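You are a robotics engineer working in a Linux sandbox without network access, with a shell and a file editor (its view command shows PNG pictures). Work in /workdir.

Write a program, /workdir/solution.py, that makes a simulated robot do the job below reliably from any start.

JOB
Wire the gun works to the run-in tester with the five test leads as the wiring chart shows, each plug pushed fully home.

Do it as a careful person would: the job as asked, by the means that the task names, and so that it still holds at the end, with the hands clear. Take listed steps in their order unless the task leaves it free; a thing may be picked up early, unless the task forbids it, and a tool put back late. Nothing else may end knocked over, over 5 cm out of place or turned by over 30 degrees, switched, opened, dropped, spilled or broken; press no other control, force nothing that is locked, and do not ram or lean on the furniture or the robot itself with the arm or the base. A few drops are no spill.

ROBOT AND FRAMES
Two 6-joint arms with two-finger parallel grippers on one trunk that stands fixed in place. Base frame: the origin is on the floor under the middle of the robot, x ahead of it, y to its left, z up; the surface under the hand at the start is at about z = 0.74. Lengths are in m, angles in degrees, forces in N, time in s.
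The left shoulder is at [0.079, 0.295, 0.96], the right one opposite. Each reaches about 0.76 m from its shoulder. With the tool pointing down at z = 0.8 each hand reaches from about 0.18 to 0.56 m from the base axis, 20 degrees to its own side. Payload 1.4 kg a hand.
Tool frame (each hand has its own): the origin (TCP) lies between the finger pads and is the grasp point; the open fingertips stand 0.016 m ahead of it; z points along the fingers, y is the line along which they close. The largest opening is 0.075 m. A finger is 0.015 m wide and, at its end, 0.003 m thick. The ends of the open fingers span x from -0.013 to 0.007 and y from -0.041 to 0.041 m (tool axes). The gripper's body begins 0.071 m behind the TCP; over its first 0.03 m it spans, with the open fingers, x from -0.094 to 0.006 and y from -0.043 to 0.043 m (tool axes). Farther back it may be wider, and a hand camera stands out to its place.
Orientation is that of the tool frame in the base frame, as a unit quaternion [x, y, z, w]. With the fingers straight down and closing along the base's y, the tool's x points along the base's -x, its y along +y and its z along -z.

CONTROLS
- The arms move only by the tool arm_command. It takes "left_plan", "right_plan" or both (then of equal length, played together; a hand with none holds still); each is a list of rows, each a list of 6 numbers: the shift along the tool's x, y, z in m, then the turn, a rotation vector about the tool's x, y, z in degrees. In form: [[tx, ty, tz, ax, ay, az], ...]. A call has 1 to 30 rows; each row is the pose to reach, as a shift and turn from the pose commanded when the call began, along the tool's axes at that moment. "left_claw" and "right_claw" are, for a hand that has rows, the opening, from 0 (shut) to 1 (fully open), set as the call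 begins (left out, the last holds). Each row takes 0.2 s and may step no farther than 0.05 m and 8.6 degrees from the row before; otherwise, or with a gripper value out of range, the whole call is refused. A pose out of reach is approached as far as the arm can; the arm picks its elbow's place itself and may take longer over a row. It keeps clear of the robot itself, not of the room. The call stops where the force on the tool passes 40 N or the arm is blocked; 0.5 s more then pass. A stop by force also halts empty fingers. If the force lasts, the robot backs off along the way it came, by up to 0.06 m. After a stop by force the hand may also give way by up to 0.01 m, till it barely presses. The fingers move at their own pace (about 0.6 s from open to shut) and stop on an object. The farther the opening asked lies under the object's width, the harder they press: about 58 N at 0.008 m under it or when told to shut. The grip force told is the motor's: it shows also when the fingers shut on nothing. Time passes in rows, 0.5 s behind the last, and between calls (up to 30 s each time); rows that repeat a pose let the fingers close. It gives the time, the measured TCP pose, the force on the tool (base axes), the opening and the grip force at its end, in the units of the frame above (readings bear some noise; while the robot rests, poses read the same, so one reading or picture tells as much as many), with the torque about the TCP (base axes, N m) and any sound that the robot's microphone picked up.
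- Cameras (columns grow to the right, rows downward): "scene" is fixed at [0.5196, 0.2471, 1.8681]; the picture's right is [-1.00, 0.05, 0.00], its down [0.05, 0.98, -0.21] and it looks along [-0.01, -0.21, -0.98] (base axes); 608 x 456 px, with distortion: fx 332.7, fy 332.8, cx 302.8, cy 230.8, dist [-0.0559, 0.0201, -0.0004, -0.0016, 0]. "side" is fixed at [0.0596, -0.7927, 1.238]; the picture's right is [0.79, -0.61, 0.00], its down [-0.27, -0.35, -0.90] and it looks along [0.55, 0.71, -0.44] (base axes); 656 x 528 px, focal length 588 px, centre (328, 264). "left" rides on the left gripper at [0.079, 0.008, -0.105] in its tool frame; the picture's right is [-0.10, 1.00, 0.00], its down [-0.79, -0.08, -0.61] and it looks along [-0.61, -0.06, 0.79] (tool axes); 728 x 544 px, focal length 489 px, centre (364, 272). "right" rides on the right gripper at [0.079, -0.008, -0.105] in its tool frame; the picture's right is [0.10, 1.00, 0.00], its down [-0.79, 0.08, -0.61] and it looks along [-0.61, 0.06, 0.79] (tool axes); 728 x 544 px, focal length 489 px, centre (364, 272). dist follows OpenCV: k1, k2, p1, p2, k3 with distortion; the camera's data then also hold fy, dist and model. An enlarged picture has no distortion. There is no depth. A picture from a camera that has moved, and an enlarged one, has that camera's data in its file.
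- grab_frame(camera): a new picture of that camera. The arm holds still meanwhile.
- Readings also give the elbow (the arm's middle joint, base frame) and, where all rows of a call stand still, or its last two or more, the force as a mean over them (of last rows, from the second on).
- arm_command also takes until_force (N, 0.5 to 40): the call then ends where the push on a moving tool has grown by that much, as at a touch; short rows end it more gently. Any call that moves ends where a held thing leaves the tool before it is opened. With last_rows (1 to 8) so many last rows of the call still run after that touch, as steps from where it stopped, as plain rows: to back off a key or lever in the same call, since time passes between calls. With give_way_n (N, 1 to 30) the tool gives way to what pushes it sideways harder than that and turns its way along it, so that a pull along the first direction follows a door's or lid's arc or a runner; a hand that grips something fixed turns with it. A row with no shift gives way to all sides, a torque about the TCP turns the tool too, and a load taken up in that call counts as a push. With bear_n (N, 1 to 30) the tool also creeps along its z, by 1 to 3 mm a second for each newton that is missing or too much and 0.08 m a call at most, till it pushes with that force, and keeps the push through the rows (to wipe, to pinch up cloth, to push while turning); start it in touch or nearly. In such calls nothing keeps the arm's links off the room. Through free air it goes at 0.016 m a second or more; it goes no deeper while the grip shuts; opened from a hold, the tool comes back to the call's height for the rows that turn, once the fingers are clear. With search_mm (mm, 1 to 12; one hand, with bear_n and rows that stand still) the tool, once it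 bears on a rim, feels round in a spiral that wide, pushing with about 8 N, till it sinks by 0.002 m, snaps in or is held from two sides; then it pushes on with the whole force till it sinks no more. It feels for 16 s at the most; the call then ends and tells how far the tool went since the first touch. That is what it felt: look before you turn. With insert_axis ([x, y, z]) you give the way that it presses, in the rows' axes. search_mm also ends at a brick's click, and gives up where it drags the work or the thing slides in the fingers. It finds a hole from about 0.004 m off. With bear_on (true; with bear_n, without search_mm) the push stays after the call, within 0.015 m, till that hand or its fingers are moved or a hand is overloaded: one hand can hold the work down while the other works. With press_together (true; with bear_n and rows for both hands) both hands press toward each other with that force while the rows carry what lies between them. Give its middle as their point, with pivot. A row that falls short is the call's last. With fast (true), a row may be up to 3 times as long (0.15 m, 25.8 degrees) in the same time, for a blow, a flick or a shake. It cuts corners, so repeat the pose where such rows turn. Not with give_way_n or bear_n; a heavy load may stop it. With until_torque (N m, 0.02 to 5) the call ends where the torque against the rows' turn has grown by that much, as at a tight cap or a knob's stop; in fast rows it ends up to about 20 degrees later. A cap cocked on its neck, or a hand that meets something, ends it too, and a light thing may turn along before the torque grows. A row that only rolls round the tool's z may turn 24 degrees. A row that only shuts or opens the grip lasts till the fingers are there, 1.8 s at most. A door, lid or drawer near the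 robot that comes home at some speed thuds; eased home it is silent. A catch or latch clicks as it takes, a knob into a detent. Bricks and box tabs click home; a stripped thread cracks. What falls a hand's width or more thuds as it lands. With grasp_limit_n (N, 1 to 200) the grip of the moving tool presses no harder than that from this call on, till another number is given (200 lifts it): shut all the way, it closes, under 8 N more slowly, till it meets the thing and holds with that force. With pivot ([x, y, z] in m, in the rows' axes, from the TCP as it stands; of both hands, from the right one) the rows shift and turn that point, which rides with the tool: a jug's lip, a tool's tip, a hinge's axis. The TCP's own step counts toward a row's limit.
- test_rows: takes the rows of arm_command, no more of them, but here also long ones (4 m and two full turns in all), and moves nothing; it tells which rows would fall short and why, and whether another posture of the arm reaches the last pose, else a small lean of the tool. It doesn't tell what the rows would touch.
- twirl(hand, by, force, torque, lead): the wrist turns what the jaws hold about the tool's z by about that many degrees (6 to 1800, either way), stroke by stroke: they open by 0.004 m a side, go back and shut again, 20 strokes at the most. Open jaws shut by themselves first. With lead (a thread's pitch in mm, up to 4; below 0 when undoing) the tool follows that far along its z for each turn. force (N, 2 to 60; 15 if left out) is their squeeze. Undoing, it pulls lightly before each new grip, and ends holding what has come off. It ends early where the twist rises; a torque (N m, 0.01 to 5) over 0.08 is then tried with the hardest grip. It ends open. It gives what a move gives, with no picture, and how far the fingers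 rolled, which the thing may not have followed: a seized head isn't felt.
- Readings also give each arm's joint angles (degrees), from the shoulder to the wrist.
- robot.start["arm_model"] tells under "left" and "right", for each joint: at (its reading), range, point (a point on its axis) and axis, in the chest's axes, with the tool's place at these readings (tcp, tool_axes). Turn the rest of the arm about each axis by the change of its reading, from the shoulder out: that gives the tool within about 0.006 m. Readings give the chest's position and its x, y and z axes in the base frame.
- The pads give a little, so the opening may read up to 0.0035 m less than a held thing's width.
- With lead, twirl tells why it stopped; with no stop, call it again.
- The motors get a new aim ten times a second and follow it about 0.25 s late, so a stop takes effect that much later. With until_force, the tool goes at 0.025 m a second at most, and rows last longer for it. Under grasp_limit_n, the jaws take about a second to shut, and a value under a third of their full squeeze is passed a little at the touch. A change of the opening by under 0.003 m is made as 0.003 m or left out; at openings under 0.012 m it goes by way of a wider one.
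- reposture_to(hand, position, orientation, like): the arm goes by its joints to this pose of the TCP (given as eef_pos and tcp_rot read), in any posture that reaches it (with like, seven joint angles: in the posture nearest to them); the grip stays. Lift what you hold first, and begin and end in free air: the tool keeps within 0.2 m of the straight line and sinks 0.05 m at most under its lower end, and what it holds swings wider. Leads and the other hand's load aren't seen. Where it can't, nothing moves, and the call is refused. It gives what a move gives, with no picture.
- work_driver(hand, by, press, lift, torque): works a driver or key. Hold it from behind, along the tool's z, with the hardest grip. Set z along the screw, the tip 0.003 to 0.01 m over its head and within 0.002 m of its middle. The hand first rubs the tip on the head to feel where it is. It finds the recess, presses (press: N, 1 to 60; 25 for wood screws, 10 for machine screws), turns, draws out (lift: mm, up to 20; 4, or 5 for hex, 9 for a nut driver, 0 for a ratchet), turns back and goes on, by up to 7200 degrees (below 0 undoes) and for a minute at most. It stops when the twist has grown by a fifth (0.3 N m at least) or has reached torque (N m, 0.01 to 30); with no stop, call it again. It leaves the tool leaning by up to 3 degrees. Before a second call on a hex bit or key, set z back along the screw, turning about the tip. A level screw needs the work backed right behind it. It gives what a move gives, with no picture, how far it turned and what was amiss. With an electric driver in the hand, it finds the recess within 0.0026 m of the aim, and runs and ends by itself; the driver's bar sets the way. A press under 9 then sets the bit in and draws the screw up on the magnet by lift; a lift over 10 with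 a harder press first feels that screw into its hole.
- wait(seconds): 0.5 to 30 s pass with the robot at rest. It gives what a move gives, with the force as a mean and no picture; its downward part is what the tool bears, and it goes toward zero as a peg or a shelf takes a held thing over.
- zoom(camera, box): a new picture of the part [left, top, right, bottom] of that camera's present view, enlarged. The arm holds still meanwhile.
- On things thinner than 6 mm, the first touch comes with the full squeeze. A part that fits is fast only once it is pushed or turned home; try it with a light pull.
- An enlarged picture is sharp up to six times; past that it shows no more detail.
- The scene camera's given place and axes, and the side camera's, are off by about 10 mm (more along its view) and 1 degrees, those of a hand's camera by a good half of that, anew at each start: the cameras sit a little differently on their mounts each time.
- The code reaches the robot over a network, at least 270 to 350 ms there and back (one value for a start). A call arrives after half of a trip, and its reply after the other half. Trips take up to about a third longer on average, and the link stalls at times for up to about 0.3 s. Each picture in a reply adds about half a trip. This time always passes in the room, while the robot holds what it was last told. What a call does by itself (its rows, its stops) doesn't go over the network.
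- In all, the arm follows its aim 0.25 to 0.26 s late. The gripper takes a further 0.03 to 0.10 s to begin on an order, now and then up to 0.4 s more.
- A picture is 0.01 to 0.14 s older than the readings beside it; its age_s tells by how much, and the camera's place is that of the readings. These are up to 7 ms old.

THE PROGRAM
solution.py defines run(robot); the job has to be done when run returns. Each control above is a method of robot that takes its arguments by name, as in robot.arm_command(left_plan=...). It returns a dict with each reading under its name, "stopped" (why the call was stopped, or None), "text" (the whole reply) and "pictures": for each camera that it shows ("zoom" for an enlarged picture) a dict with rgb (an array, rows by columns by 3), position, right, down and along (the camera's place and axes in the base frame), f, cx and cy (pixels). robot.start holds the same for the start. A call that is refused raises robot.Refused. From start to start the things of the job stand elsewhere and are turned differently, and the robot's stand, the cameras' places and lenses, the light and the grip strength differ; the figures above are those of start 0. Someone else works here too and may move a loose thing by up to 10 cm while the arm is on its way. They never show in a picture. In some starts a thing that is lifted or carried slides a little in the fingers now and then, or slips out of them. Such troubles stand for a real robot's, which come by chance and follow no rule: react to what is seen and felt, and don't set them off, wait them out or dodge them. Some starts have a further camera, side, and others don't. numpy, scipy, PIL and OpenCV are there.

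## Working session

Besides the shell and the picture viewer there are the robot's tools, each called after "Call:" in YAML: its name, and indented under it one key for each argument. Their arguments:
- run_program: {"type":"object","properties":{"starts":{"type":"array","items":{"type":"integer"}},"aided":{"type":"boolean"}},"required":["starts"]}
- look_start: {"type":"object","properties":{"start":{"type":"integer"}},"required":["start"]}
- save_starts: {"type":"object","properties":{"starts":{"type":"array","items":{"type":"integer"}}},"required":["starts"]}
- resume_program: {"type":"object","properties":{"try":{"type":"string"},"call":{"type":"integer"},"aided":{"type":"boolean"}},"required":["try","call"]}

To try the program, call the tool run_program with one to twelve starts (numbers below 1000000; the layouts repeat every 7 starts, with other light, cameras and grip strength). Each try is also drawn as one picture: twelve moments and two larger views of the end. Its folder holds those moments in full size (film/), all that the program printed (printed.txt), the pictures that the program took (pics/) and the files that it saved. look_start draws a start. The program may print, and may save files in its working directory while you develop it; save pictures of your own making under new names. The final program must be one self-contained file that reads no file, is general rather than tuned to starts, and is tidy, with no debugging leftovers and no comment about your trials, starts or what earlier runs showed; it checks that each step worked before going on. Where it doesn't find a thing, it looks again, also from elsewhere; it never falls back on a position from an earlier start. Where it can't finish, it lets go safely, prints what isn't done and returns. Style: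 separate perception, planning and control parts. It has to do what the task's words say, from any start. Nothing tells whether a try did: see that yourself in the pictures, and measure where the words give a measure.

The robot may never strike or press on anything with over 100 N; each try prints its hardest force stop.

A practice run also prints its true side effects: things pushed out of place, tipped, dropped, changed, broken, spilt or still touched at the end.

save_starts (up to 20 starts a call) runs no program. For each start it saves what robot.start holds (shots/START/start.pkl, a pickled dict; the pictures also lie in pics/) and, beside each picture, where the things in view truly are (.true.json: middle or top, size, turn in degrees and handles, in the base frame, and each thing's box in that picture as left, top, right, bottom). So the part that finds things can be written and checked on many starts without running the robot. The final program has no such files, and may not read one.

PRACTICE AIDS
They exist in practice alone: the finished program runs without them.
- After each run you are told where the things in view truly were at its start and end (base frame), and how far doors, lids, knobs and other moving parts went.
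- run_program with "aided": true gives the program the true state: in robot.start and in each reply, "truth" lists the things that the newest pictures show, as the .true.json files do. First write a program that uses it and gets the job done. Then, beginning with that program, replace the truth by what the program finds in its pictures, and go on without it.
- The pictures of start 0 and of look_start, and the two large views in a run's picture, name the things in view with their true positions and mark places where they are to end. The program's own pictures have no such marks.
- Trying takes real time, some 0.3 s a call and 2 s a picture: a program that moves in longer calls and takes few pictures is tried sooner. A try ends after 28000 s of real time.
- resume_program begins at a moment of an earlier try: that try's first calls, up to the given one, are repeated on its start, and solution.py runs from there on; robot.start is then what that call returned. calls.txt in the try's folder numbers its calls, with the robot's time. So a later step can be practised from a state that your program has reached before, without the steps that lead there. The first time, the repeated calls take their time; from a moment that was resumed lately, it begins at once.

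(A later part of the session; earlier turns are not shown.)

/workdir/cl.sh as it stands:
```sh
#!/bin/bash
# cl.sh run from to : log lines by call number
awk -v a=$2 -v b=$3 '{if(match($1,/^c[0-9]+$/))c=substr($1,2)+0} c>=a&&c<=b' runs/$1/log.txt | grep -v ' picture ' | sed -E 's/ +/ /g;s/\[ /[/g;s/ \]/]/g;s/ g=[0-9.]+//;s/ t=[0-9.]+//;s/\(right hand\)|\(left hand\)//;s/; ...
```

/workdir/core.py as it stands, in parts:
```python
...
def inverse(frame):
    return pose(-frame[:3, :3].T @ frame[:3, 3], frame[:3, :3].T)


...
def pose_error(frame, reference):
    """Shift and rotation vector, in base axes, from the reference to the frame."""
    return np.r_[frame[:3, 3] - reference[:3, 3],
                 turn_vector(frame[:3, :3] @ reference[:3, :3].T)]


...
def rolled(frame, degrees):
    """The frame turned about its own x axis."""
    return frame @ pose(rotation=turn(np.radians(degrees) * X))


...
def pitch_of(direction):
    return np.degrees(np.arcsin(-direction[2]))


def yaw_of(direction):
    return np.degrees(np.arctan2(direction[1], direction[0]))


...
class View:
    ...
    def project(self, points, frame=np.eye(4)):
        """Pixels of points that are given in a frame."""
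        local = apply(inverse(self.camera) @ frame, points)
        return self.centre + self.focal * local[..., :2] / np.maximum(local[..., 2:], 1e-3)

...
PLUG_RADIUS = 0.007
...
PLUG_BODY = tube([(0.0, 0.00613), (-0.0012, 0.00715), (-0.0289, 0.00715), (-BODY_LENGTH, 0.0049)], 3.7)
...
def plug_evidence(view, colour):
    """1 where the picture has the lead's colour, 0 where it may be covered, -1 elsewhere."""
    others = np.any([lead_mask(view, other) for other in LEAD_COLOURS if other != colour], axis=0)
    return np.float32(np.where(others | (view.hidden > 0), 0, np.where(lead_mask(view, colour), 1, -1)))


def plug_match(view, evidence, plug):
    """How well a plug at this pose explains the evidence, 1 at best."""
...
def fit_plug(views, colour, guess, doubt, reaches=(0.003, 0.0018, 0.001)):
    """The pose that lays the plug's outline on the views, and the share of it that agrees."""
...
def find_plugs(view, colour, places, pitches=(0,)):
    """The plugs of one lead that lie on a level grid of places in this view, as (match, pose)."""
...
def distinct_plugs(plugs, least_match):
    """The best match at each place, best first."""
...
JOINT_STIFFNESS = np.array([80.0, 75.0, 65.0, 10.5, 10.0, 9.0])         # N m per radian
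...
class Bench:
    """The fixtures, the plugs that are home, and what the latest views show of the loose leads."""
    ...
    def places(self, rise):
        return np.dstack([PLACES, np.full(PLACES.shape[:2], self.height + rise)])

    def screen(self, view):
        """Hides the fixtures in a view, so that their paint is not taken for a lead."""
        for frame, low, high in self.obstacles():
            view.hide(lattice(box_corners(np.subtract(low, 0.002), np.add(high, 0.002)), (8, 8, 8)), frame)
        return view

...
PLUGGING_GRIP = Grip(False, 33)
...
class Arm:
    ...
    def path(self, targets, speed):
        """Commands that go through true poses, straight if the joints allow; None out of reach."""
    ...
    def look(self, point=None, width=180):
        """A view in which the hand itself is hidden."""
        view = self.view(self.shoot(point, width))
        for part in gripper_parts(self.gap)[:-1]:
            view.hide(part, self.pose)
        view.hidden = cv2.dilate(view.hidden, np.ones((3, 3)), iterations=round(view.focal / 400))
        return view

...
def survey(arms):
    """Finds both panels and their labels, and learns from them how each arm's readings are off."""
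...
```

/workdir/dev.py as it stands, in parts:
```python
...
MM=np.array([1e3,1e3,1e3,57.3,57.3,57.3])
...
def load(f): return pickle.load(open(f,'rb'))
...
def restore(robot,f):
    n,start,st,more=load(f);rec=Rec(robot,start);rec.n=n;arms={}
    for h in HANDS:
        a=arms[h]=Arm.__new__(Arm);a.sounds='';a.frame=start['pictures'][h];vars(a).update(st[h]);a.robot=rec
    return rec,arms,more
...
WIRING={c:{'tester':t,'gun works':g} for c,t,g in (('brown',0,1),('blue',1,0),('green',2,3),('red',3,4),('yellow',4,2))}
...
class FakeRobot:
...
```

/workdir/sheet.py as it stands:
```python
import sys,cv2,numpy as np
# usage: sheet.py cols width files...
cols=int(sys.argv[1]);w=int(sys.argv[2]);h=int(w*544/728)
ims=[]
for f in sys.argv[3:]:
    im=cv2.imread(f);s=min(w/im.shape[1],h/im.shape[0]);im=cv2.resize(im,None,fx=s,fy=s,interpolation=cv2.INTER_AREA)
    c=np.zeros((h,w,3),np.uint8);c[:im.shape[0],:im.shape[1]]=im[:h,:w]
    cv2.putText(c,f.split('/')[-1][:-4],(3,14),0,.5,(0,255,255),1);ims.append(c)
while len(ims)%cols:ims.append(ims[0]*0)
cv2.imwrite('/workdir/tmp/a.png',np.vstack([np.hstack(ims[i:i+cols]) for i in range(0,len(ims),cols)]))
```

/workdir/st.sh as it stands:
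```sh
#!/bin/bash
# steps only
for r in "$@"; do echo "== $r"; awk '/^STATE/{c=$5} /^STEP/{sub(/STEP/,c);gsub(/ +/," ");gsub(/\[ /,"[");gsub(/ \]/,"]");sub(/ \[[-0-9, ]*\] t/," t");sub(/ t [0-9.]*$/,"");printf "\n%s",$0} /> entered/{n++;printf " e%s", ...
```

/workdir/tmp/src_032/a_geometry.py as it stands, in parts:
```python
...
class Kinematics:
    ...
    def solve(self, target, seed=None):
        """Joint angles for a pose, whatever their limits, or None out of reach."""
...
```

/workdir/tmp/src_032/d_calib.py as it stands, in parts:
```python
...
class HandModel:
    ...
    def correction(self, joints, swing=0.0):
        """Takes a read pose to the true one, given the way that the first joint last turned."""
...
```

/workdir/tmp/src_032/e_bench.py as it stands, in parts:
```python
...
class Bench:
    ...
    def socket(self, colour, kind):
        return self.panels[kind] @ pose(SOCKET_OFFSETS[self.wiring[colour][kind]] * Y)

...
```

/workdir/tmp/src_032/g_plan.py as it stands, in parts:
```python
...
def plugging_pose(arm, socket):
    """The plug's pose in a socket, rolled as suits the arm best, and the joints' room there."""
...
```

View /workdir/tmp/a.png

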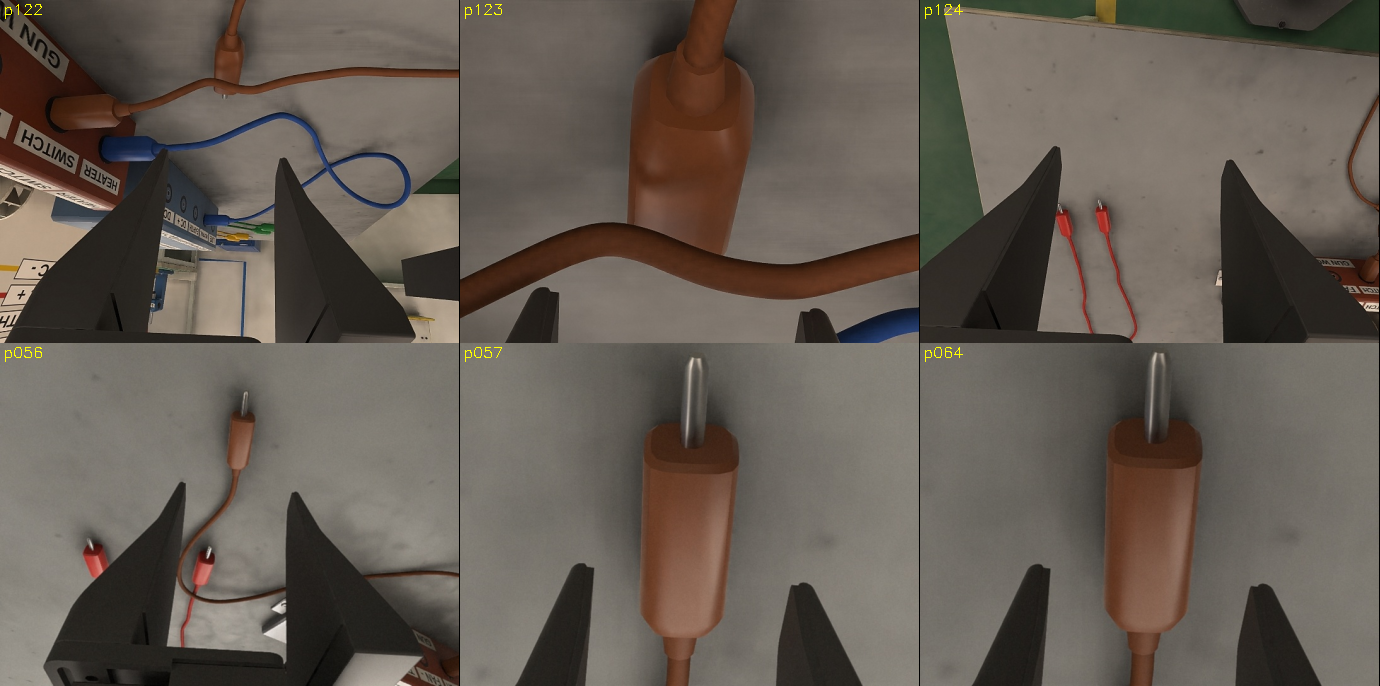

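```bash
cd /workdir; export OMP_NUM_THREADS=1; cat tmp/hp.py | head -30; cat > tmp/t1.py <<'E'
import sys;sys.path[:0]=['/workdir','/workdir/tmp']
from dev import *
from hp import look
import core
core.note=lambda *w:None
rec,arms,m=restore(FakeRobot(),'runs/032_start107/survey.state');b=Bench(m['panels'],WIRING)
print('height',b.height)
v0=look('runs/032_start107/p056.pkl');v0=v0[0] if isinstance(v0,tuple) else v0
fits=distinct_plugs(find_plugs(b.screen(v0),'brown',b.places(PLUG_RADIUS),(0,11,22)),0.5)
for s,P in fits:print(s,P[:3,3],yaw_of(P[:,0]),pitch_of(P[:,0]))
v=look('runs/032_start107/p057.pkl');v=v[0] if isinstance(v,tuple) else v
g=fits[0][1];ims=[]
for dz in (0.002,0.0005):
  for roll in (0,22,-22,45):
    P,a=fit_plug([v],'brown',rolled(g,roll),(0.004,0.004,dz,0.15,0.03,0.05))
    print(dz,roll,round(a,2),round(plug_match(v,plug_evidence(v,'brown'),P),2),P[:3,3],(pose_error(inverse(g)@P,np.eye(4))*MM).round(1))
    if roll==0:
        im=load('runs/032_start107/p057.pkl')['shot'].picture['rgb'][:,:,::-1].copy()
        cv2.polylines(im,[cv2.convexHull(np.int32(v.project(PLUG_BODY,P)))],True,(0,255,0),1);ims.append(im[:,200:540])
cv2.imwrite('tmp/a.png',np.hstack(ims))
E
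python3 tmp/t1.py
```

```text
import sys;sys.path.insert(0,'/workdir')
from dev import *
import glob
def pitched(frame, degrees, about=PLUG_MIDDLE):
    return frame @ pose(about, turn(np.radians(degrees) * Y)) @ pose(-about)
def look(f):
    v,d=vload(f)
    for part in gripper_parts(d['shot'].gap)[:-1]: v.hide(part,d['tool'])
    v.hidden=cv2.dilate(v.hidden,np.ones((3,3)),iterations=round(v.focal/400));return v,d
def zooms(pat,want=True):
    rows=[]
    for f in sorted(glob.glob(f'runs/{pat}/log.txt')):
        held=False
        for l in open(f):
            if l.startswith('STEP'): held=False;col=l.split()[2];k=0
            if 'picture' in l: pic=int(l.split()[-1])
            if '> grasp' in l: held=True
            if l.strip().startswith('> zoom'):
                if held==want: rows.append((f.split('/')[1],pic,col,k))
                k+=held
    return rows
if __name__=='__main__':
  t=time.time();G=inverse(PLUGGING_GRIP.tool)[:3,3];about=PLUGGING_GRIP.tool[:3,3]
  for run,pic,col,k in zooms('029_start[015]'):
    if k==2 and run!='029_start0': continue
    v,d=look(f'runs/{run}/p{pic:03d}.pkl');P=d['tool']@inverse(PLUGGING_GRIP.tool);ev=plug_evidence(v,col);out=[]
    for p in (0,-12,12,-24,24,-36,36):
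        Q,s=fit_plug([v],col,pitched(P,p,about),(0.002,0.0005,0.002,0.01,0.04,0.01));out.append((plug_match(v,ev,Q),s,p,fmt(pose_error(inverse(P)@Q,np.eye(4)))))
    b=max(out,key=lambda o:o[0]+o[1])
    print(run[-1],pic,col[:2],k,'nom %.2f %.2f'%out[0][:2],out[0][3][[0,2,4]],'' if b is out[0] else 'best %.2f %.2f %d %s'%(*b[:3],b[3][[0,2,4]]))
height 0.737856632490999
0.6826903425349181 [ 0.3778 -0.4417  0.7441] -155.23908265585635 21.94633902729463
0.002 0 0.79 0.82 [ 0.382  -0.4406  0.7369] [-1.3  0.7 -8.3 -5.9 -7.7  3.4]
0.002 22 0.86 0.82 [ 0.3823 -0.4403  0.736 ] [-1.3  0.6 -9.3  3.8 -6.2  3.1]
0.002 -22 0.77 0.82 [ 0.3823 -0.4403  0.7358] [-1.3  0.6 -9.5 -9.2 -5.7  3.1]
0.002 45 0.86 0.81 [ 0.3824 -0.4402  0.7357] [-1.3  0.5 -9.7  4.7 -5.4  2.9]
0.0005 0 0.63 0.71 [ 0.3792 -0.4422  0.7435] [-0.8  1.  -1.  -8.9 -8.6  2.8]
0.0005 22 0.64 0.66 [ 0.3782 -0.4426  0.7449] [-0.3  0.9  0.7 -1.2 -3.9  2.3]
0.0005 -22 0.67 0.71 [ 0.3792 -0.4423  0.7434] [-0.6  1.1 -1.1 -6.9 -7.2  2.7]
0.0005 45 0.91 0.81 [ 0.3803 -0.4417  0.7425] [ -1.6   1.   -2.4  -0.4 -16.8   3.5]
```

View /workdir/tmp/a.png

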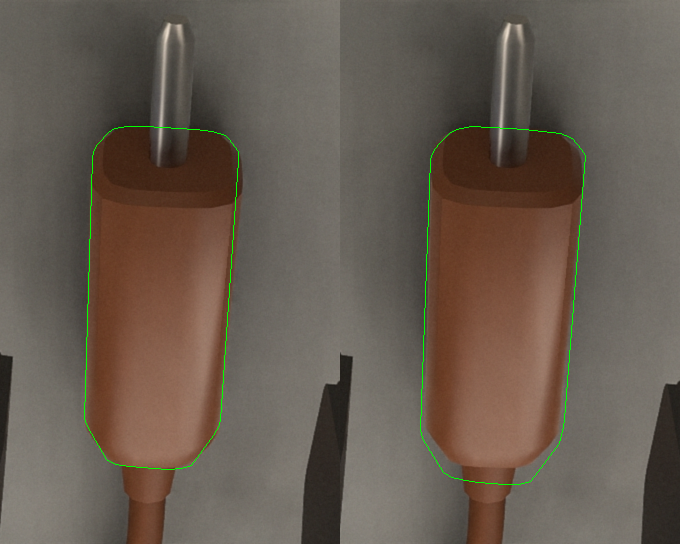

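```bash
cd /workdir; export OMP_NUM_THREADS=1; for r in runs/032_start*; do grep -B4 -A1 'stopped in row' $r/log.txt | grep -v picture | grep -v 'STATE' | sed -E 's/ +/ /g;s/\[ /[/g;s/ \]/]/g;s/ g=[0-9.]+//;s/ t=[0-9.]+//;s/0\.([0-9]{3})[0-9]/.\1/g;s/; the commanded.*//' | cut -c1-230 | sed "1s|^|== $r\n|" | if [ $r = runs/032_start108 ]; then head -0; else cat; fi; done | head -70
```

```text
== runs/032_start102
 c519 l n=112 [.449 -.194 .783] [1. 27.7 -16.1] e=[0.1 0.5 -1. 0.1 0. 0.1] F=[-9. -2.6 4.1] gap=0.013 || None || left hand out of reach, approached as far as the arm can: row 1 (row 1: the arm is stretched; short by 0.01 m and 2.0
 > pressed 18.0 [16.7 2.1 -0.9 3.9 -0.3 0.9]
 c520 l n=74 [.451 -0.193 .778] [2.9 27.3 -16.2] e=[1.4 1.8 -4.7 -0.1 0.4 1.8] F=[-14.3 -4.6 16.3] gap=0.013 || None || left hand out of reach, approached as far as the arm can: row 4 (row 4: the arm is stretched; short by 0.019 m
 > pressed 21.0 [18. 5.1 -5.9 3.8 0.2 2.7]
 c521 l n=122 [.446 -.193 .784] [-0.3 32.2 -17.9] e=[-6.4 -2.7 6.4 -1.6 -4.7 -1.9] F=[-6. 6.9 -3.5] gap=0.013 || stopped in row 7 (left hand): the force on the tool passed its limit at 40 N (the readings are from after the stop)
 > pressed 25.0 [13.9 2.7 3.7 2.1 -4.5 1.1]
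--
 c719 l n=3 [0.515 .557 .752] [142.9 3. -0.] e=[0.4 -0.9 0.4 -0.4 -0.3 -0.2] F=[0.2 0.4 0.2] gap=.028 
 c720 l n=2 [.513 .556 .752] [143.1 3.1 0.1] e=[-0.8 -2. 0.3 -0.5 -0.1 0.1] F=[0.2 0.7 1.2] gap=0.013 
 > grasp [1. -0.8 0.8 -0.1 -1.6 -0.3]
 c721 l n=3 [.510 .554 .768] [143.3 3.4 0.9] e=[-2.7 -1.7 -9.3 -0.6 0.7 0.1] F=[-1.7 -0.2 -1.2] gap=0.013 
 c722 l n=22 [.510 .554 .769] [143.2 3.3 0.8] e=[71.3 295. -5.8 -0.2 0.6 33.] F=[-1. -0.1 -1.2] gap=0.013 {'until_force': 14.0} || stopped in row 1 (left hand): the force on the tool changed by as much as was asked
 c723 l n=22 [0.435 .266 .777] [110.6 3.3 0.1] e=[-0.7 1.4 -0.7 0.2 0.2 0.3] F=[-6.2 0.7 1.] gap=0.013 {'until_force': 22.0}
== runs/032_start104
 c163 l n=3 [.402 -.010 .755] [70.7 12. -0.1] e=[0.4 -1.6 4.5 -0.3 -0.3 -0.1] F=[-0.2 -0.6 2.4] gap=.027 
 c164 l n=2 [.401 -.010 0.756] [70.7 12.1 -0.] e=[0. -1.2 4.6 -0.2 -0.2 -0.1] F=[-1. -0.2 1.3] gap=0.013 
 > grasp [-0.3 0.4 -1.4 -0.2 1.4 0.1]
 c165 l n=3 [.399 -.008 .774] [70.7 12.4 0.8] e=[-2.2 1.4 -6.6 0.6 0.6 -0.2] F=[-0.4 -0.1 -1.9] gap=0.013 
 c166 l n=13 [.362 -.104 .786] [53.5 11.9 -0.6] e=[4.3 4.6 5.2 -0.5 -0.5 0.7] F=[0.8 -2.3 -0.3] gap=0.013 {'until_force': 14.0} || stopped in row 13 (left hand): the force on the tool changed by as much as was asked
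PRINT Trying again, as the blue lead would not follow.
--
 c234 l n=3 [.374 -.088 .756] [-120.8 2.9 0.1] e=[-2.6 0.4 -2.5 0.4 0.4 0.4] F=[0.1 0.3 0.7] gap=.028 
 c235 l n=2 [.374 -.088 .756] [-120.5 2.9 0.1] e=[-3.1 0.9 -2.7 0.4 0.4 0.6] F=[0.8 -0.8 0.5] gap=0.013 
 > grasp [-0.8 1.4 -0.2 -1.5 -2.2 -0.2]
 c236 l n=3 [.372 -.086 .771] [-120.4 2.4 -0.8] e=[-2.3 1.5 -9.4 0.9 0.4 -0.] F=[1.6 -2.3 -0.8] gap=0.013 
 c237 l n=17 [.373 -.085 .774] [-120.5 2.5 -0.7] e=[78.4 2.5 -5.1 0.5 -0.2 -4.8] F=[-1. 1.4 -0.9] gap=0.013 {'until_force': 14.0} || stopped in row 1 (left hand): the force on the tool changed by as much as was asked
 c238 l n=17 [.299 -0.086 .781] [-115.3 3.3 0.1] e=[2.5 -0.4 1.8 -0.4 -0.1 0.1] F=[-0.5 0.9 0.3] gap=0.013 {'until_force': 22.0}
--
 c909 l n=3 [.529 .303 .753] [24.8 2.9 0.1] e=[1. -1.2 3. -0.3 -0.3 -0.3] F=[0.6 -1.5 1.6] gap=.028 
 c910 l n=2 [0.529 .303 .752] [25.2 3. 0.2] e=[0.2 -0.5 2.5 -0.1 -0.3 -0.] F=[-3.2 -1.1 0.7] gap=0.013 
 > grasp [0.5 -0.5 0.6 -2.1 0.5 0.1]
 c911 l n=3 [0.526 .303 .770] [25.3 2.4 0.4] e=[-2.9 -0.4 -7.6 0. 0.6 0.1] F=[-0.5 -0.4 -1.5] gap=0.013 
 c912 l n=14 [.526 .302 .772] [25.4 2.6 0.3] e=[50.5 -108. -6.3 -0. 0.4 -11.7] F=[-1.8 0.1 0.2] gap=0.013 {'until_force': 14.0} || stopped in row 1 (left hand): the force on the tool changed by as much as was asked
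 c913 l n=14 [.478 0.408 .780] [37.1 3.2 0.1] e=[1.3 -1.1 1.5 0.2 -0.2 0.] F=[-2.6 -0.7 0.] gap=0.013 {'until_force': 22.0}
== runs/032_start106
 c171 l n=3 [.406 .233 .756] [104.9 3.1 -0.2] e=[1.9 0.3 2.8 0.1 -0.3 -0.2] F=[-0.1 0.5 1.9] gap=0.022 
 c172 l n=3 [.405 .233 0.753] [105. 3.1 -0.1] e=[2.2 -0.2 7.2 0.2 -0.4 -0.2] F=[4.1 -0.1 5.1] gap=0.022 
 c173 l n=2 [.403 .232 0.753] [104.7 3. 0.4] e=[-0.5 -0.6 7.1 -0. 0.1 -0.4] F=[-1.1 0.4 5.2] gap=.003 
 c174 l n=3 [.402 .232 .775] [104.7 2.9 0.7] e=[-0.7 -0.8 -2.2 -0.2 0.3 -0.1] F=[-1.4 1.2 -0.7] gap=.003 
 c175 l n=11 [.382 .285 .789] [113.1 -6.6 -3.5] e=[80.8 -99.9 15. -9.8 -5.7 17.7] F=[-0.4 -1.9 0.5] gap=.003 {'until_force': 14.0} || stopped in row 6 (left hand): the force on the tool changed by as much as was asked
PRINT Trying again, as the blue lead would not follow.
== runs/032_start107
 c288 r n=2 [.552 -.479 .754] [-40.6 33.6 -0.2] e=[3.3 -3.8 5.5 -0.8 -0.8 -0.3] F=[0.2 0.4 1.] gap=.012 
 > grasp [-2.2 1.4 -0.5 1.3 4.2 0.4]
 > zoom 0.31 [-0.5 0.3 0.4 0.1 -0.2 -0.1]
 c290 r n=26 [.438 .012 .813] [-14.1 50.3 -15.6] e=[52.6 -190.1 10. -41.8 -7.9 -15.6] F=[-1.8 -7. 0.2] gap=.012 || stopped in row 26 (right hand): the arm was blocked
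PRINT Trying again, as the right hand was stopped on its way.
== runs/032_start109
 c597 l n=3 [.337 -.229 0.756] [-43.1 32.7 0.1] e=[-0.9 0.2 4.5 0. 0.1 -0.3] F=[-3. 6.4 1.6] gap=.028 
 c598 l n=2 [.338 -.229 .756] [-43. 32.9 0.] e=[-0.3 -0.6 5.3 -0.1 0. -0.2] F=[-0.4 1. 1.] gap=.013 
 > grasp [0.1 -0.2 -0.9 -0.2 1.1 0.1]
 c599 l n=3 [.336 -.226 .773] [-43.2 31.8 0.4] e=[-2.2 3.3 -8.6 1. 0.6 -0.2] F=[0.3 -0.4 -0.7] gap=.013 
 c600 l n=14 [.336 -0.227 .777] [-43.2 32.5 0.2] e=[48.2 -139.2 0.3 0.3 1. 46.8] F=[3.5 -5.7 -0.6] gap=.013 {'until_force': 14.0} || stopped in row 2 (left hand): the force on the tool changed by as much as was asked
 c601 l n=14 [0.29 -.090 .776] [-89.6 32.2 -0.3] e=[0.4 0.3 -4.3 0.8 0.4 0.4] F=[1.1 -2.2 -0.8] gap=.012 {'until_force': 22.0}
== runs/032_start110
 c431 l n=22 [.431 .223 .786] [1.6 32.2 -0.8] e=[-5.4 1. -2.9 -0.8 1.2 0.1] F=[-4.6 0.7 2.] gap=0.013 
 > pressed 18.0 [12. 0.5 -0.3 -0.8 0.3 0.1]
 c432 l n=21 [.431 .223 0.787] [1.7 31.9 -0.4] e=[-5.4 0.2 -2.6 -0.4 1.5 0.1] F=[-3.8 1. 1.8] gap=0.013 
 > pressed 21.0 [12. 0.4 -0.2 -0.5 0.7 0.1]
 c433 l n=23 [0.429 .224 .788] [2.3 30.4 -3.7] e=[-7.3 2.5 -1.4 -3.5 2.9 0.3] F=[-1.8 0.1 -1.7] gap=0.013 || stopped in row 12 (left hand): the arm was blocked
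 > pressed 25.0 heard: snap [9.4 1.2 0.3 -3.7 2. 0.6]
== runs/032_start112
 c510 r n=3 [0.408 .030 .754] [81.6 2.9 -0.1] e=[-0.3 1.6 3. 0.3 0. 0.2] F=[-2.5 -2. 1.3] gap=.027 
 c511 r n=2 [.408 .031 .754] [81.7 3. 0.] e=[0.8 2.5 3.3 0.4 0.1 0.2] F=[-1.2 -1. 0.6] gap=.012 
 > grasp [-1.4 0.8 -0.8 4.4 12.6 -0.5]
 c512 r n=3 [.408 .030 .772] [81.8 2.5 0.3] e=[-0.7 -0.2 -7.1 -0.4 0.3 0.1] F=[-0.5 -1.2 -1.1] gap=.012 
 c513 r n=11 [0.408 0.03 .773] [81.8 2.7 0.2] e=[79.1 -56.1 -6. -0.4 0.1 -5.7] F=[3.2 4. -1.4] gap=.012 {'until_force': 14.0} || stopped in row 1 (right hand): the force on the tool changed by as much as was asked
 c514 r n=11 [.332 .084 .782] [87.7 3.3 0.] e=[2.2 -0.4 2.3 0.3 -0. 0.2] F=[0.1 -0.2 -0.5] gap=.012 {'until_force': 22.0}
```

```bash
cd /workdir; export OMP_NUM_THREADS=1; ./st.sh 032_start{100,102,105,106} | grep -B1 -A1 -E '<|==' | cut -c1-150
```

```text
== 032_start100

--
332 IN blue L [.36 -.03] -99 gun P8 e10.5 P15! g0.7
379 IN red R [.52 -.60] -91 gun < red plug has moved out of reach.>
393 IN red R [.52 -.60] -91 gun < red plug has moved out of reach.>
407 drag red L [.35 -.12] 117 r22 -> [.37 0.]
--
END []
== 032_start102

--
END []
== 032_start105

--
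267 IN brown R [.35 -.08] 102 tester P8 e10.9 P15! g0.3
314 drag green L [.43 .31] 180 r3 -> [.35 .06] < green plug has moved out of reach.>
328 drag green L [.43 .31] -180 r3 -> [.35 .06]
--
END []
== 032_start106

--
117 IN blue L [.27 .53] 120 tester P8 e11.1 P15! g0.4
166 pull blue L [.40 .25] 105 f3 -> [0.3 0.4] < blue lead would not follow.>
200 pull blue L [.37 .23] 126 r12 -> [.28 .34]
223 drag blue L [.25 .23] -114 r3 -> [.33 0.1]
238 IN blue L [.33 0.1] -76 gun < blue plug unseen.>
263 IN blue L [.34 .09] -72 gun P8 e12.7 P15! g0.7
--
495 IN red R [.46 -.29] 19 tester P8 e12.1 P15! g0.9
546 drag yellow L [.36 .46] -164 r3 -> [.37 .26] < yellow plug is not properly between the fingers.>
567 drag yellow L [.36 .46] -163 r3 -> [.39 .28] < yellow plug is not properly between the fingers.>
586 drag yellow L [.34 .51] -164 r3 -> [.35 .26]
```

```bash
cd /workdir; export OMP_NUM_THREADS=1; sed -n '/^class Kinematics/,/^class [A-J]/p' src/a_geometry.py | head -90; W=150 ./cl.sh 032_start102 514 519; ./st.sh 032_start102 | grep -A1 'green.*gun' | cut -c1-200; grep -h -A40 'STEP plug_in' runs/032_start*/log.txt | grep -c . ; for r in runs/032_start*; do awk '/^STEP/{s=$2" "$3" "$4" "$(NF-2)} /> pressed/{print s, n} {if(match($0,/ n=[0-9]+/))n=substr($0,RSTART+3,RLENGTH-3)}' $r/log.txt; done | awk '{k=$2" "$3" "$4; c[k]++; if($5>m[k])m[k]=$5} END{for(k in c)print k,c[k],m[k]}' | sort
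```

```text
class Kinematics:
    """One arm's joints, from the robot's own arm model."""

    def __init__(self, model, chest):
        self.used = [i for i, axis in enumerate(model["axis"]) if np.linalg.norm(axis) > 0.5]
        self.home = np.array(model["at"])[self.used]
        self.limits = np.array(model["range"])[self.used]
        self.axes = unit(np.array(model["axis"])[self.used]) @ chest[:3, :3].T
        self.points = apply(chest, np.array(model["point"])[self.used])
        tool_axes = Rotation.from_matrix(np.array(model["tool_axes"]).T).as_matrix()
        self.tool = chest @ pose(model["tcp"], tool_axes)

    def chain(self, joints):
        """The tool's pose with every joint's axis and a point on it."""
        frame, axes, points = np.eye(4), [], []
        for axis, point, angle in zip(self.axes, self.points, np.radians(joints - self.home)):
            axes.append(frame[:3, :3] @ axis)
            points.append(apply(frame, point))
            rotation = turn(axis * angle)
            frame = frame @ pose(point - rotation @ point, rotation)
        return frame @ self.tool, np.array(axes), np.array(points)

    def jacobian(self, joints, point=(0, 0, 0)):
        """Shift and turn, per radian of each joint, of a point given in the tool's frame."""
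        tool, axes, points = self.chain(joints)
        return np.c_[np.cross(axes, apply(tool, point) - points), axes].T

    def bearing(self, points):
        """The direction, in degrees, in which points lie from the shoulder."""
        return yaw_of((np.asarray(points)[..., :2] - self.points[0, :2]).T)

    def solve(self, target, seed=None):
        """Joint angles for a pose, whatever their limits, or None out of reach."""
        joints = np.array([self.bearing(target[:3, 3]), 30, 90, 50, 90, 0] if seed is None else seed)
        weights = np.array([1, 1, 1, 0.2, 0.2, 0.2])
        for _ in range(30):
            tool, axes, points = self.chain(joints)
            error = pose_error(target, tool) * weights
            if np.linalg.norm(error) < 1e-4:
                joints[5] = wrap(joints[5])
                return joints
            jacobian = np.c_[np.cross(axes, tool[:3, 3] - points), axes].T * weights[:, None]
            change = np.linalg.solve(jacobian.T @ jacobian + 1e-5 * np.eye(6), jacobian.T @ error)
            joints = joints + np.degrees(change * min(1.0, 0.5 / np.abs(change).max()))
            joints[2] = max(joints[2], 20.0)
        return None

    def room(self, joints):
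        """Degrees left to the nearest joint limit or to a stretched elbow."""
        if joints is None:
            return -90.0
        to_limits = np.minimum(joints - self.limits[:, 0], self.limits[:, 1] - joints)
        return min(to_limits.min(), joints[2] - 35.0)

    def reaches(self, target, margin=4.0):
        return self.room(self.solve(target)) > margin

    def follows(self, frames, joints, least_room):
        """Whether the arm can go through these poses, starting from these joint angles."""
        for frame in frames:
            joints = self.solve(frame, joints)
            if self.room(joints) < least_room:
                return False
        return True

    def sweep(self, start, end):
        """Poses for rows that turn all joints evenly from one set of angles to another."""
        count = int(np.abs(end - start).sum() / 7.0) + 2
        return [self.chain(start + (end - start) * share)[0] for share in np.arange(1, count + 1) / count]

 c514 l n=3 [.436 -.195 .783] [0.2 27.5 -19.7] e=[-3.8 -3.1 -2.1 0.3 0.5 -0.7] F=[-3.3 2.3 -0.3] gap=0.013 
 > tip [2.5 -0.1 -0.6 0.3 0.1 0.2]
 c515 l n=16 [0.448 -.194 .784] [0.7 27.9 -16.4] e=[-0.2 -1.7 -1.5 3.6 0.2 0.1] F=[-8.9 0.9 1.] gap=0.013 || REACH: row 11 (row 11: joint 3 at its end
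 > pressed 8.0 [14.3 2.2 0.2 3.6 -0.2 0.9]
 > zoom 0.37 [0.7 -0.2 0.4 0.1 -0.2 -0.2]
 > panel 139 [4.5 1.8 1.1 -0.1 -0.2 0.5]
 > entered [9.8 -0. -0.1 3.6 -0.4 0.7]
 c518 l n=33 [.449 -.195 0.784] [0.8 27.8 -16.1] e=[-3. -0.5 -2.3 3.8 0.3 0.1] F=[-8.2 -2.5 2.] gap=0.013 || None || REACH: row 1 (row 1: the arm is s
 > pressed 15.0 [16.7 1.5 0.1 3.8 -0.3 0.8]
 c519 l n=112 [.449 -.194 .783] [1. 27.7 -16.1] e=[0.1 0.5 -1. 0.1 0. 0.1] F=[-9. -2.6 4.1] gap=0.013 || None || REACH: row 1 (row 1: the arm is stret
 > pressed 18.0 [16.7 2.1 -0.9 3.9 -0.3 0.9]
496 IN green L [.36 .51] 105 gun P8 e9.8 P15 P18 P21 P25 g-4.1 P15! g-0.3
561 drag red R [.41 -.45] -169 r3 -> [.35 -0.2]
5422
blue left tester 26 20
blue left works 22 19
blue right works 2 19
brown left tester 2 20
brown right -63] 3 14
brown right tester 33 25
brown right works 29 20
green left tester 24 20
green left works 23 122
green right works 4 20
red left tester 8 25
red left works 2 20
red right tester 21 19
red right works 22 20
yellow left -113] 4 14
yellow left tester 26 20
yellow left works 20 19
yellow right -70] 6 14
```

```bash
cd /workdir; export OMP_NUM_THREADS=1; cat > tmp/t2.py <<'E'
import sys;sys.path[:0]=['/workdir','/workdir/tmp']
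from dev import *
import glob
for f in sorted(glob.glob('runs/032_start*/survey.state')):
    rec,arms,m=restore(FakeRobot(),f);b=Bench(m['panels'],WIRING);out=[]
    for h,c,k in (('left','yellow','gun works'),('left','green','gun works'),('left','red','gun works'),('right','green','tester'),('right','blue','tester'),('right','brown','tester')):
        a=arms[h];P,r=plugging_pose(a,b.socket(c,k));T=P@PLUGGING_GRIP.tool;j=a.kinematics.solve(T)
        if j is None: out.append('-');continue
        j2=a.kinematics.solve(inverse(a.model.correction(j))@T,j)
        out.append(f"{r:3.0f}/{j[2]:2.0f}/{-1 if j2 is None else j2[2]:2.0f}")
    print(f[9:17],'  '.join(out))
print(a.kinematics.limits.tolist(),JOINT_STIFFNESS)
E
python3 tmp/t2.py; for r in runs/032_start*; do ./st.sh ${r#runs/} | grep -E 'IN (green L.*gun|brown R.*tester|red L.*gun)' | sed "s|^|${r#runs/032_start} |" | cut -c1-110; done
```

```text
start100  17/52/52   15/50/50   21/56/55   15/50/50   24/59/59   21/56/57
start101  18/53/53   16/51/51   22/57/56   24/59/59   23/58/57   20/55/55
start102  18/53/53   16/51/51   22/57/56   22/57/57   20/55/55   18/53/53
start103  23/58/58   21/56/56   17/52/52   22/57/57   20/55/55   18/53/52
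start104  19/54/53   16/51/51   22/57/57   24/59/58   22/57/56   19/54/54
start105  20/55/55   18/53/53   15/50/50   22/57/57   20/55/55   18/53/52
start106  18/53/53   16/51/51   22/57/57   20/55/55   18/53/53   15/50/50
start107  17/52/51   15/50/49   21/56/55   15/50/50   24/59/59   22/57/57
start108  19/54/53   16/51/51   22/57/57   25/60/59   23/58/58   21/56/55
start109  19/54/53   16/51/51   22/57/57   21/56/56   20/55/55   17/52/52
start110  23/58/57   21/56/56   17/52/52   22/57/57   20/55/55   18/53/53
start112  20/55/55   18/53/53   24/59/58   22/57/57   20/55/55   18/53/53
[[-148.0, 173.0], [-88.0, 118.0], [2.0, 175.0], [-88.0, 88.0], [2.0, 178.0], [-118.0, 118.0]] [80.  75.  65.  10.5 10.   9. ]
100 155 IN brown R [.35 -.05] 102 tester P8 e11. P15! g0.3
100 753 IN green L [.37 .34] 64 gun P8 e14.3 P15! g0.7 g-0.1 g0. g-0. g0.1 g0.2 g-0.4 g-0.1 g0.1 g0. g-0.
101 150 IN brown R [.33 -.07] 101 tester P8 e11.2 P15! g0.8
101 404 IN green L [.35 .04] -77 gun P8 e10.2 P15! g1.
102 398 IN brown R [.29 .02] 108 tester P8 e10.8 P15! g0.4
102 496 IN green L [.36 .51] 105 gun P8 e9.8 P15 P18 P21 P25 g-4.1 P15! g-0.3
103 389 IN brown R [.29 .04] 117 tester < brown plug unseen.>
103 433 IN brown R [.29 .11] 90 tester P8 e10.5 P15! g-0.1
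103 528 IN red L [.20 .01] -112 gun P8! P15! g1.2
103 636 IN green L [.37 .48] 117 gun P8 e10.5 P15! g0.7
104 547 IN green L [.36 .23] -16 gun P8 e11.6 P15! g0.8
104 777 IN brown R [.39 -.29] -61 tester P8 e13.3 P15! g1.2
105 267 IN brown R [.35 -.08] 102 tester P8 e10.9 P15! g0.3
106 382 IN brown R [.32 -.07] 103 tester P8 e11.9 P15! g0.5
106 763 IN green L [.54 .31] 3 gun P8 e13. P15! g-0.3 g0.1 g0.1 g0.1 g0.1 g-0.1 g-0.4 g-0.2 g0.1 g0.2 g0.1
107 278 IN brown R [.57 -.49] -39 tester < R stopped.>
107 844 IN green L [.39 .23] -28 gun P8 e11.4 P15! g1.
108 146 IN brown R [.33 -.07] 101 tester P8 e10.8 P15! g-0.2
108 406 IN green L [.36 .06] -75 gun P8 < green plug unseen.>
109 295 IN brown R [.38 -.08] 73 tester < R hand is held back.>
109 314 IN brown R [.39 -.08] 74 tester < R hand is held back.>
109 408 IN brown R [.33 -.24] 0 tester P8! P15! g0.4
109 518 IN green L [.36 .50] 114 gun P8 e9.6 P15! g0.5
110 392 IN brown R [.31 .08] 112 tester P8 e10.8 P15 P18 P21 P25 g-2.6 P15 P18 P21 P25! g-5.2 <The brown plug 
110 702 IN green L [.41 .33] -51 gun P8 e12.7 P15! g0.8
112 272 IN brown R [.35 -.07] 100 tester P8 e10.3 P15! g0.6
```

```bash
cd /workdir; export OMP_NUM_THREADS=1; for r in 103 106; do grep -B7 -E 'cannot be made out|not properly' runs/032_start$r/log.txt | sed -E 's/ +/ /g;s/\[ /[/g;s/ \]/]/g;s/ g=[0-9.]+//;s/ t=[0-9.]+//;s/0\.([0-9]{3})[0-9]/.\1/g;s/ F=.*\] / /' | cut -c1-130; done
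```

```text
 c399 r n=3 [0.303 .019 .760] [118.3 33.5 -0.1] e=[-0.4 9.2 10.1 1.8 0.6 0.7] gap=.028 
 c400 r n=3 [.303 .019 .760] [118.1 33.8 -0.6] e=[-1.1 11.5 10.3 2.7 0.4 0.9] gap=.028 
 c401 r n=3 [.305 .016 .760] [117.9 33. -0.4] e=[0.7 11.5 10.2 2.7 0.1 0.8] gap=.028 
 c402 r n=2 [.306 .017 .760] [117.8 33.1 -0.8] e=[1.9 11.9 10.2 3. -0.2 0.7] gap=0.013 
 > grasp [0.3 3. -0. -15.6 0. 0.1]
 c403 picture 146
 > zoom 0.06 [-0.7 0.3 -0. 0.1 -0. -0.1]
PRINT Trying again, as the brown plug cannot be made out.
 > zoom 0.91 [0.4 0.1 -0. 0.9 0. -0.1]
 c248 l n=3 [.324 0.126 .754] [-75. 32.7 -0.6] e=[-12.1 2.2 -1. 0.5 2.5 -0.1] gap=.027 
 c249 l n=3 [.324 .125 .754] [-75.1 32.7 -0.5] e=[-14.2 2.7 -1.5 0.7 3. -0.] gap=.027 
 c250 l n=2 [.331 .122 .756] [-75.3 34.1 0.9] e=[-6.9 -0.7 0.8 -0.3 1.2 -0.2] gap=0.013 
 > grasp [-3.9 -4.1 -2.1 -1. 0.2 0.1]
 c251 picture 94
 > zoom 0.13 [1.2 -0.5 0.2 -0.2 0.5 -0.6]
PRINT Trying again, as the blue plug cannot be made out.
--
 > zoom 0.96 [0.3 0. 0.2 0.3 1.2 0.1]
 c551 l n=3 [.376 .469 .761] [16.6 3.1 -0.] e=[1.5 -0.8 -0.2 0.2 -0.2 -0.8] gap=.028 
 c552 l n=3 [.376 .469 .758] [16.9 2.9 0.] e=[1.8 -1.1 4.6 0.2 -0.1 -0.7] gap=.028 
 c553 l n=3 [.375 .469 .758] [16.9 2.9 0.] e=[2. -1.3 7.9 0.1 -0. -0.7] gap=.028 
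 c554 l n=3 [.376 .469 .757] [17. 2.9 -0.] e=[2.4 -1.4 11.2 0.1 0. -0.5] gap=.028 
 c555 l n=2 [.376 .469 .756] [16.7 3.2 -0.] e=[2.5 -1.4 9.8 0.2 -0.3 -0.9] gap=.016 
 > grasp [0.5 -0.3 -2.6 0.2 1.1 0.2]
PRINT Trying again, as the yellow plug is not properly between the fingers.
--
 c570 l n=3 [.377 .469 .778] [16.8 3.1 0.1] e=[1.6 -1. -0. 0. -0.1 -0.5] gap=.027 
 c571 picture 210
 > zoom 0.96 [0.4 -0.3 -0.1 0.5 1.5 0.]
 c572 l n=3 [.375 0.471 .760] [17.2 3.1 0.1] e=[1. -0.2 0.3 0.2 -0.2 -0.7] gap=.027 
 c573 l n=3 [.373 .469 .753] [17.6 2.2 -0.] e=[-0.8 -1.1 0.4 -0.1 0.5 -0.6] gap=.027 
 c574 l n=2 [.373 .470 .753] [17.4 2.4 0.] e=[-0.7 -0.3 0.6 0. 0.3 -0.7] gap=.016 
 > grasp [-1.6 0.3 -0.5 0.6 2.1 -0.]
PRINT Trying again, as the yellow plug is not properly between the fingers.
```

```bash
cd /workdir; export OMP_NUM_THREADS=1; r=runs/032_start103; s=runs/032_start106; python3 sheet.py 3 400 $r/p145.jpg $r/p146.jpg $s/p093.jpg $s/p094.jpg $s/p209.jpg $s/p210.jpg
```

```text
(no output)
```

View /workdir/tmp/a.png

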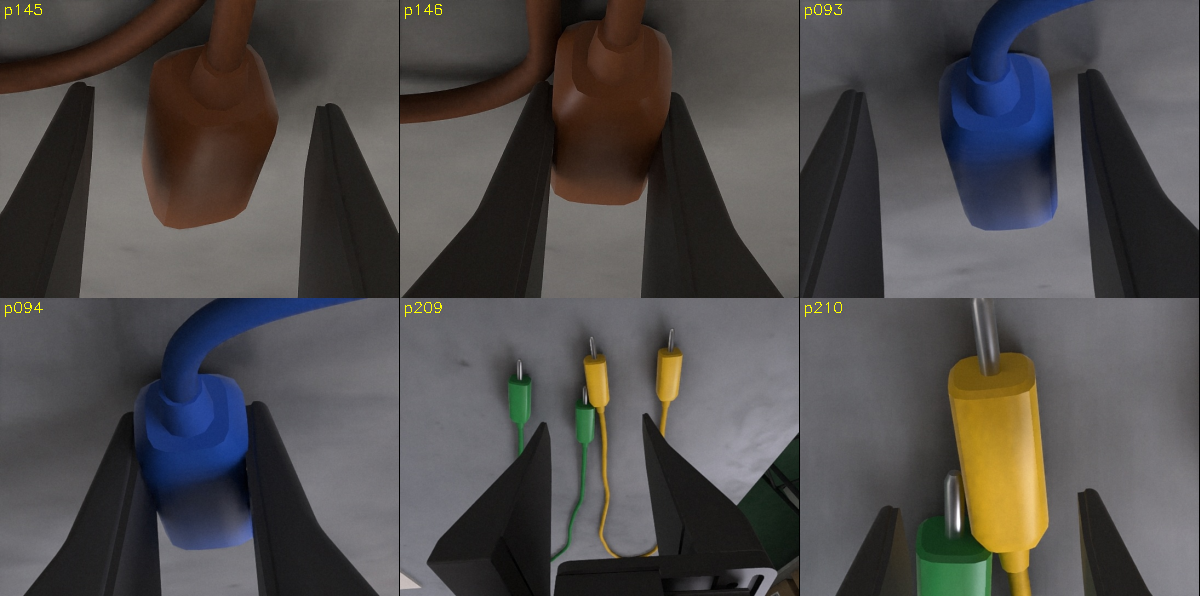

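```bash
cd /workdir; export OMP_NUM_THREADS=1; grep -n -A6 -E '^def (level|pitched|pitch_of|rolled|shifted|line)\b' src/a_geometry.py; cat sub.py; cat tmp/exp.py; sed -n '/^def state_bench/,/^[a-z]/p' tmp/pl2.py
```

```text
36:def shifted(frame, offset):
37-    """The frame moved by an offset given in base axes."""
38-    return pose(frame[:3, 3] + offset, frame[:3, :3])
39-
40-
41-def turn(vector):
42-    return cv2.Rodrigues(np.asarray(vector, float))[0]
--
64:def rolled(frame, degrees):
65-    """The frame turned about its own x axis."""
66-    return frame @ pose(rotation=turn(np.radians(degrees) * X))
67-
68-
69:def pitched(frame, degrees, about=(0, 0, 0)):
70-    """The frame with its x axis tipped down, about a point given in it."""
71-    return frame @ pose(about, turn(np.radians(degrees) * Y)) @ pose(np.negative(about))
72-
73-
74:def pitch_of(direction):
75-    return np.degrees(np.arcsin(-direction[2]))
76-
77-
78-def yaw_of(direction):
79-    return np.degrees(np.arctan2(direction[1], direction[0]))
80-
--
82:def level(frame):
83-    """The frame with only its turn about the vertical left."""
84-    return pose(frame[:3, 3], yawed(yaw_of(frame[:, 0])))
85-
86-
87-def wrap(degrees):
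88-    return (degrees + 180.0) % 360.0 - 180.0
--
123:def line(start, end, speed):
124-    """Poses for rows along a straight line that eases in and out."""
125-    angles = tool_angles(start[:3, :3])
126-    swing = tool_angles(end[:3, :3]) - angles
127-    shift = end[:3, 3] - start[:3, 3]
128-    rows = max(np.linalg.norm(shift) / (0.2 * speed), np.abs(swing).sum() / 8.0)
129-    pace = np.ones(int(np.ceil(rows)) + 1)
def sub(f,a,b):
    f='/workdir/'+f;s=open(f).read();assert a in s,(f,a);open(f,'w').write(s.replace(a,b))
def cut(f,a,b,new):
    f='/workdir/'+f;s=open(f).read();i=s.index(a);j=s.index(b,i) if b else len(s);open(f,'w').write(s[:i]+new+s[j:])
from dev import *
def setup(robot,run='020_start1',call=498):
    rec,arms,m=restore(robot,f'/workdir/runs/{run}/s{call}.state');b=Bench(m['panels'],WIRING);b.seated=m['seated'];b.top=m['top']
    rec.limit=5000;job=Job(arms,b);job.active=arms.get(m.get('active'));return rec,arms,b,job
def counter():
    f='/workdir/tmp/counter';n=int(open(f).read());open(f,'w').write(str(n+1));return n
def rep(s,home,tag):
    r=s.arm.robot.last;log('pressed',tag,s.arm.sounds,fmt(s.tip_error(home)),'F',s.arm.force,'T',r[s.arm.hand+'_torque']);return 'snap' in s.arm.sounds
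def finish(s,axis):
    arm=s.arm;s.hold=None;arm.relax();arm.ease_off();arm.set_fingers(GRASP_OPENING);arm.ease_off();arm.move(shifted(arm.pose,0.05*Z-0.025*axis));arm.commanded=arm.read
def A(s,home,pushing=0.0):
    arm,axis=s.arm,home[:3,0];rep(s,home,0)
    for force in (7,11,15,19,23,27):
        ok=arm.push(apply(s.hold,PIN_LENGTH*X),(force-pushing)*axis,pace=1.5,rest=3);pushing=force
        if rep(s,home,force) or not ok: break
    finish(s,axis)
def B(s,home,pushing=0.0):
    arm,axis=s.arm,home[:3,0];rep(s,home,0)
    for force in (13,17,21):
        ok=arm.push(apply(s.hold,PIN_LENGTH*X),(force+7-pushing)*axis,pace=1.5,rest=3,bear_n=float(force),insert_axis=(arm.commanded[:3,:3].T@axis).tolist());pushing=force+7
        if rep(s,home,force) or not ok: break
    finish(s,axis)
def C(s,home,pushing=0.0):
    arm,axis=s.arm,home[:3,0];rep(s,home,0);tip=apply(s.hold,PIN_LENGTH*X)
    arm.push(tip,15*axis,pace=1.5,rest=3);rep(s,home,15)
    for name,way in (('roll',[8,0,0]),('roll',[-16,0,0]),('roll',[8,0,0]),('pitch',[0,3,0]),('pitch',[0,-6,0]),('pitch',[0,3,0]),('yaw',[0,0,3]),('yaw',[0,0,-6]),('yaw',[0,0,3])):
        J=arm.kinematics.jacobian(arm.joints,apply(s.hold,0.008*X));step=np.linalg.solve(J,np.r_[0,0,0,np.array(way,float)])
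        ok=arm.shift_aim(step,2.0,2)
        if rep(s,home,(name,way)) or not ok: break
    finish(s,axis)
def D(s,home,pushing=0.0):
    arm,axis=s.arm,home[:3,0];rep(s,home,0)
    for force in (7,18,22,26,30):
        ok=arm.push(apply(s.hold,PIN_LENGTH*X),(force-pushing)*axis,pace=5,rest=2);pushing=force if ok else 0
        if rep(s,home,force): break
        if force>7: arm.relax();pushing=0;rep(s,home,'relaxed')
    finish(s,axis)
def aims(arm,steps,**o):
    tool=lambda j:arm.kinematics.chain(j)[0]
    aim=arm.kinematics.solve(tool(arm.joints)@inverse(arm.read)@arm.commanded,arm.joints);base=arm.commanded@inverse(tool(aim))
    return arm.play([base@tool(aim+st) for st in steps],**o)
def E(s,home,pushing=0.0):
    arm,axis=s.arm,home[:3,0];rep(s,home,0);tip=apply(s.hold,PIN_LENGTH*X)
    for force in (15,19,23,27):
        J=arm.kinematics.jacobian(arm.joints,tip);bend=np.degrees(J[:3].T@axis*force/JOINT_STIFFNESS);tw=np.linalg.solve(J,np.r_[0,0,0,axis])
        steps=[bend*k/7 for k in range(1,8)]+[bend+tw*a for a in (4,8,4,0,-4,-8,-4,0)]+[bend*k/7 for k in range(6,-1,-1)]
        ok=aims(arm,steps[:20]);aims(arm,[steps[-1]-steps[19]]*2) if ok else 0
        if rep(s,home,force): break
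    finish(s,axis)
def state_bench(run,call,n=10):
    L=open(f'runs/{run}/log.txt').read().split('\n');i=[k for k,l in enumerate(L) if f'STATE s{call} ' in l][0]
    pics=[int(l.split()[-1]) for l in L[:i] if 'picture' in l][-n:]
    rec,arms,m=restore(FakeRobot(),f'runs/{run}/s{call}.state');b=Bench(m['panels'],WIRING);b.seated=m['seated']
    for k in pics:
        v,d=vload(f'runs/{run}/p{k:03d}.pkl')
        for part in gripper_parts(d['shot'].gap)[:-1]: v.hide(part,d['tool'])
        v.hidden=cv2.dilate(v.hidden,np.ones((3,3)));b.absorb(v)
    b.outline_top();return list(arms.values()),b
if __name__=='__main__':
```

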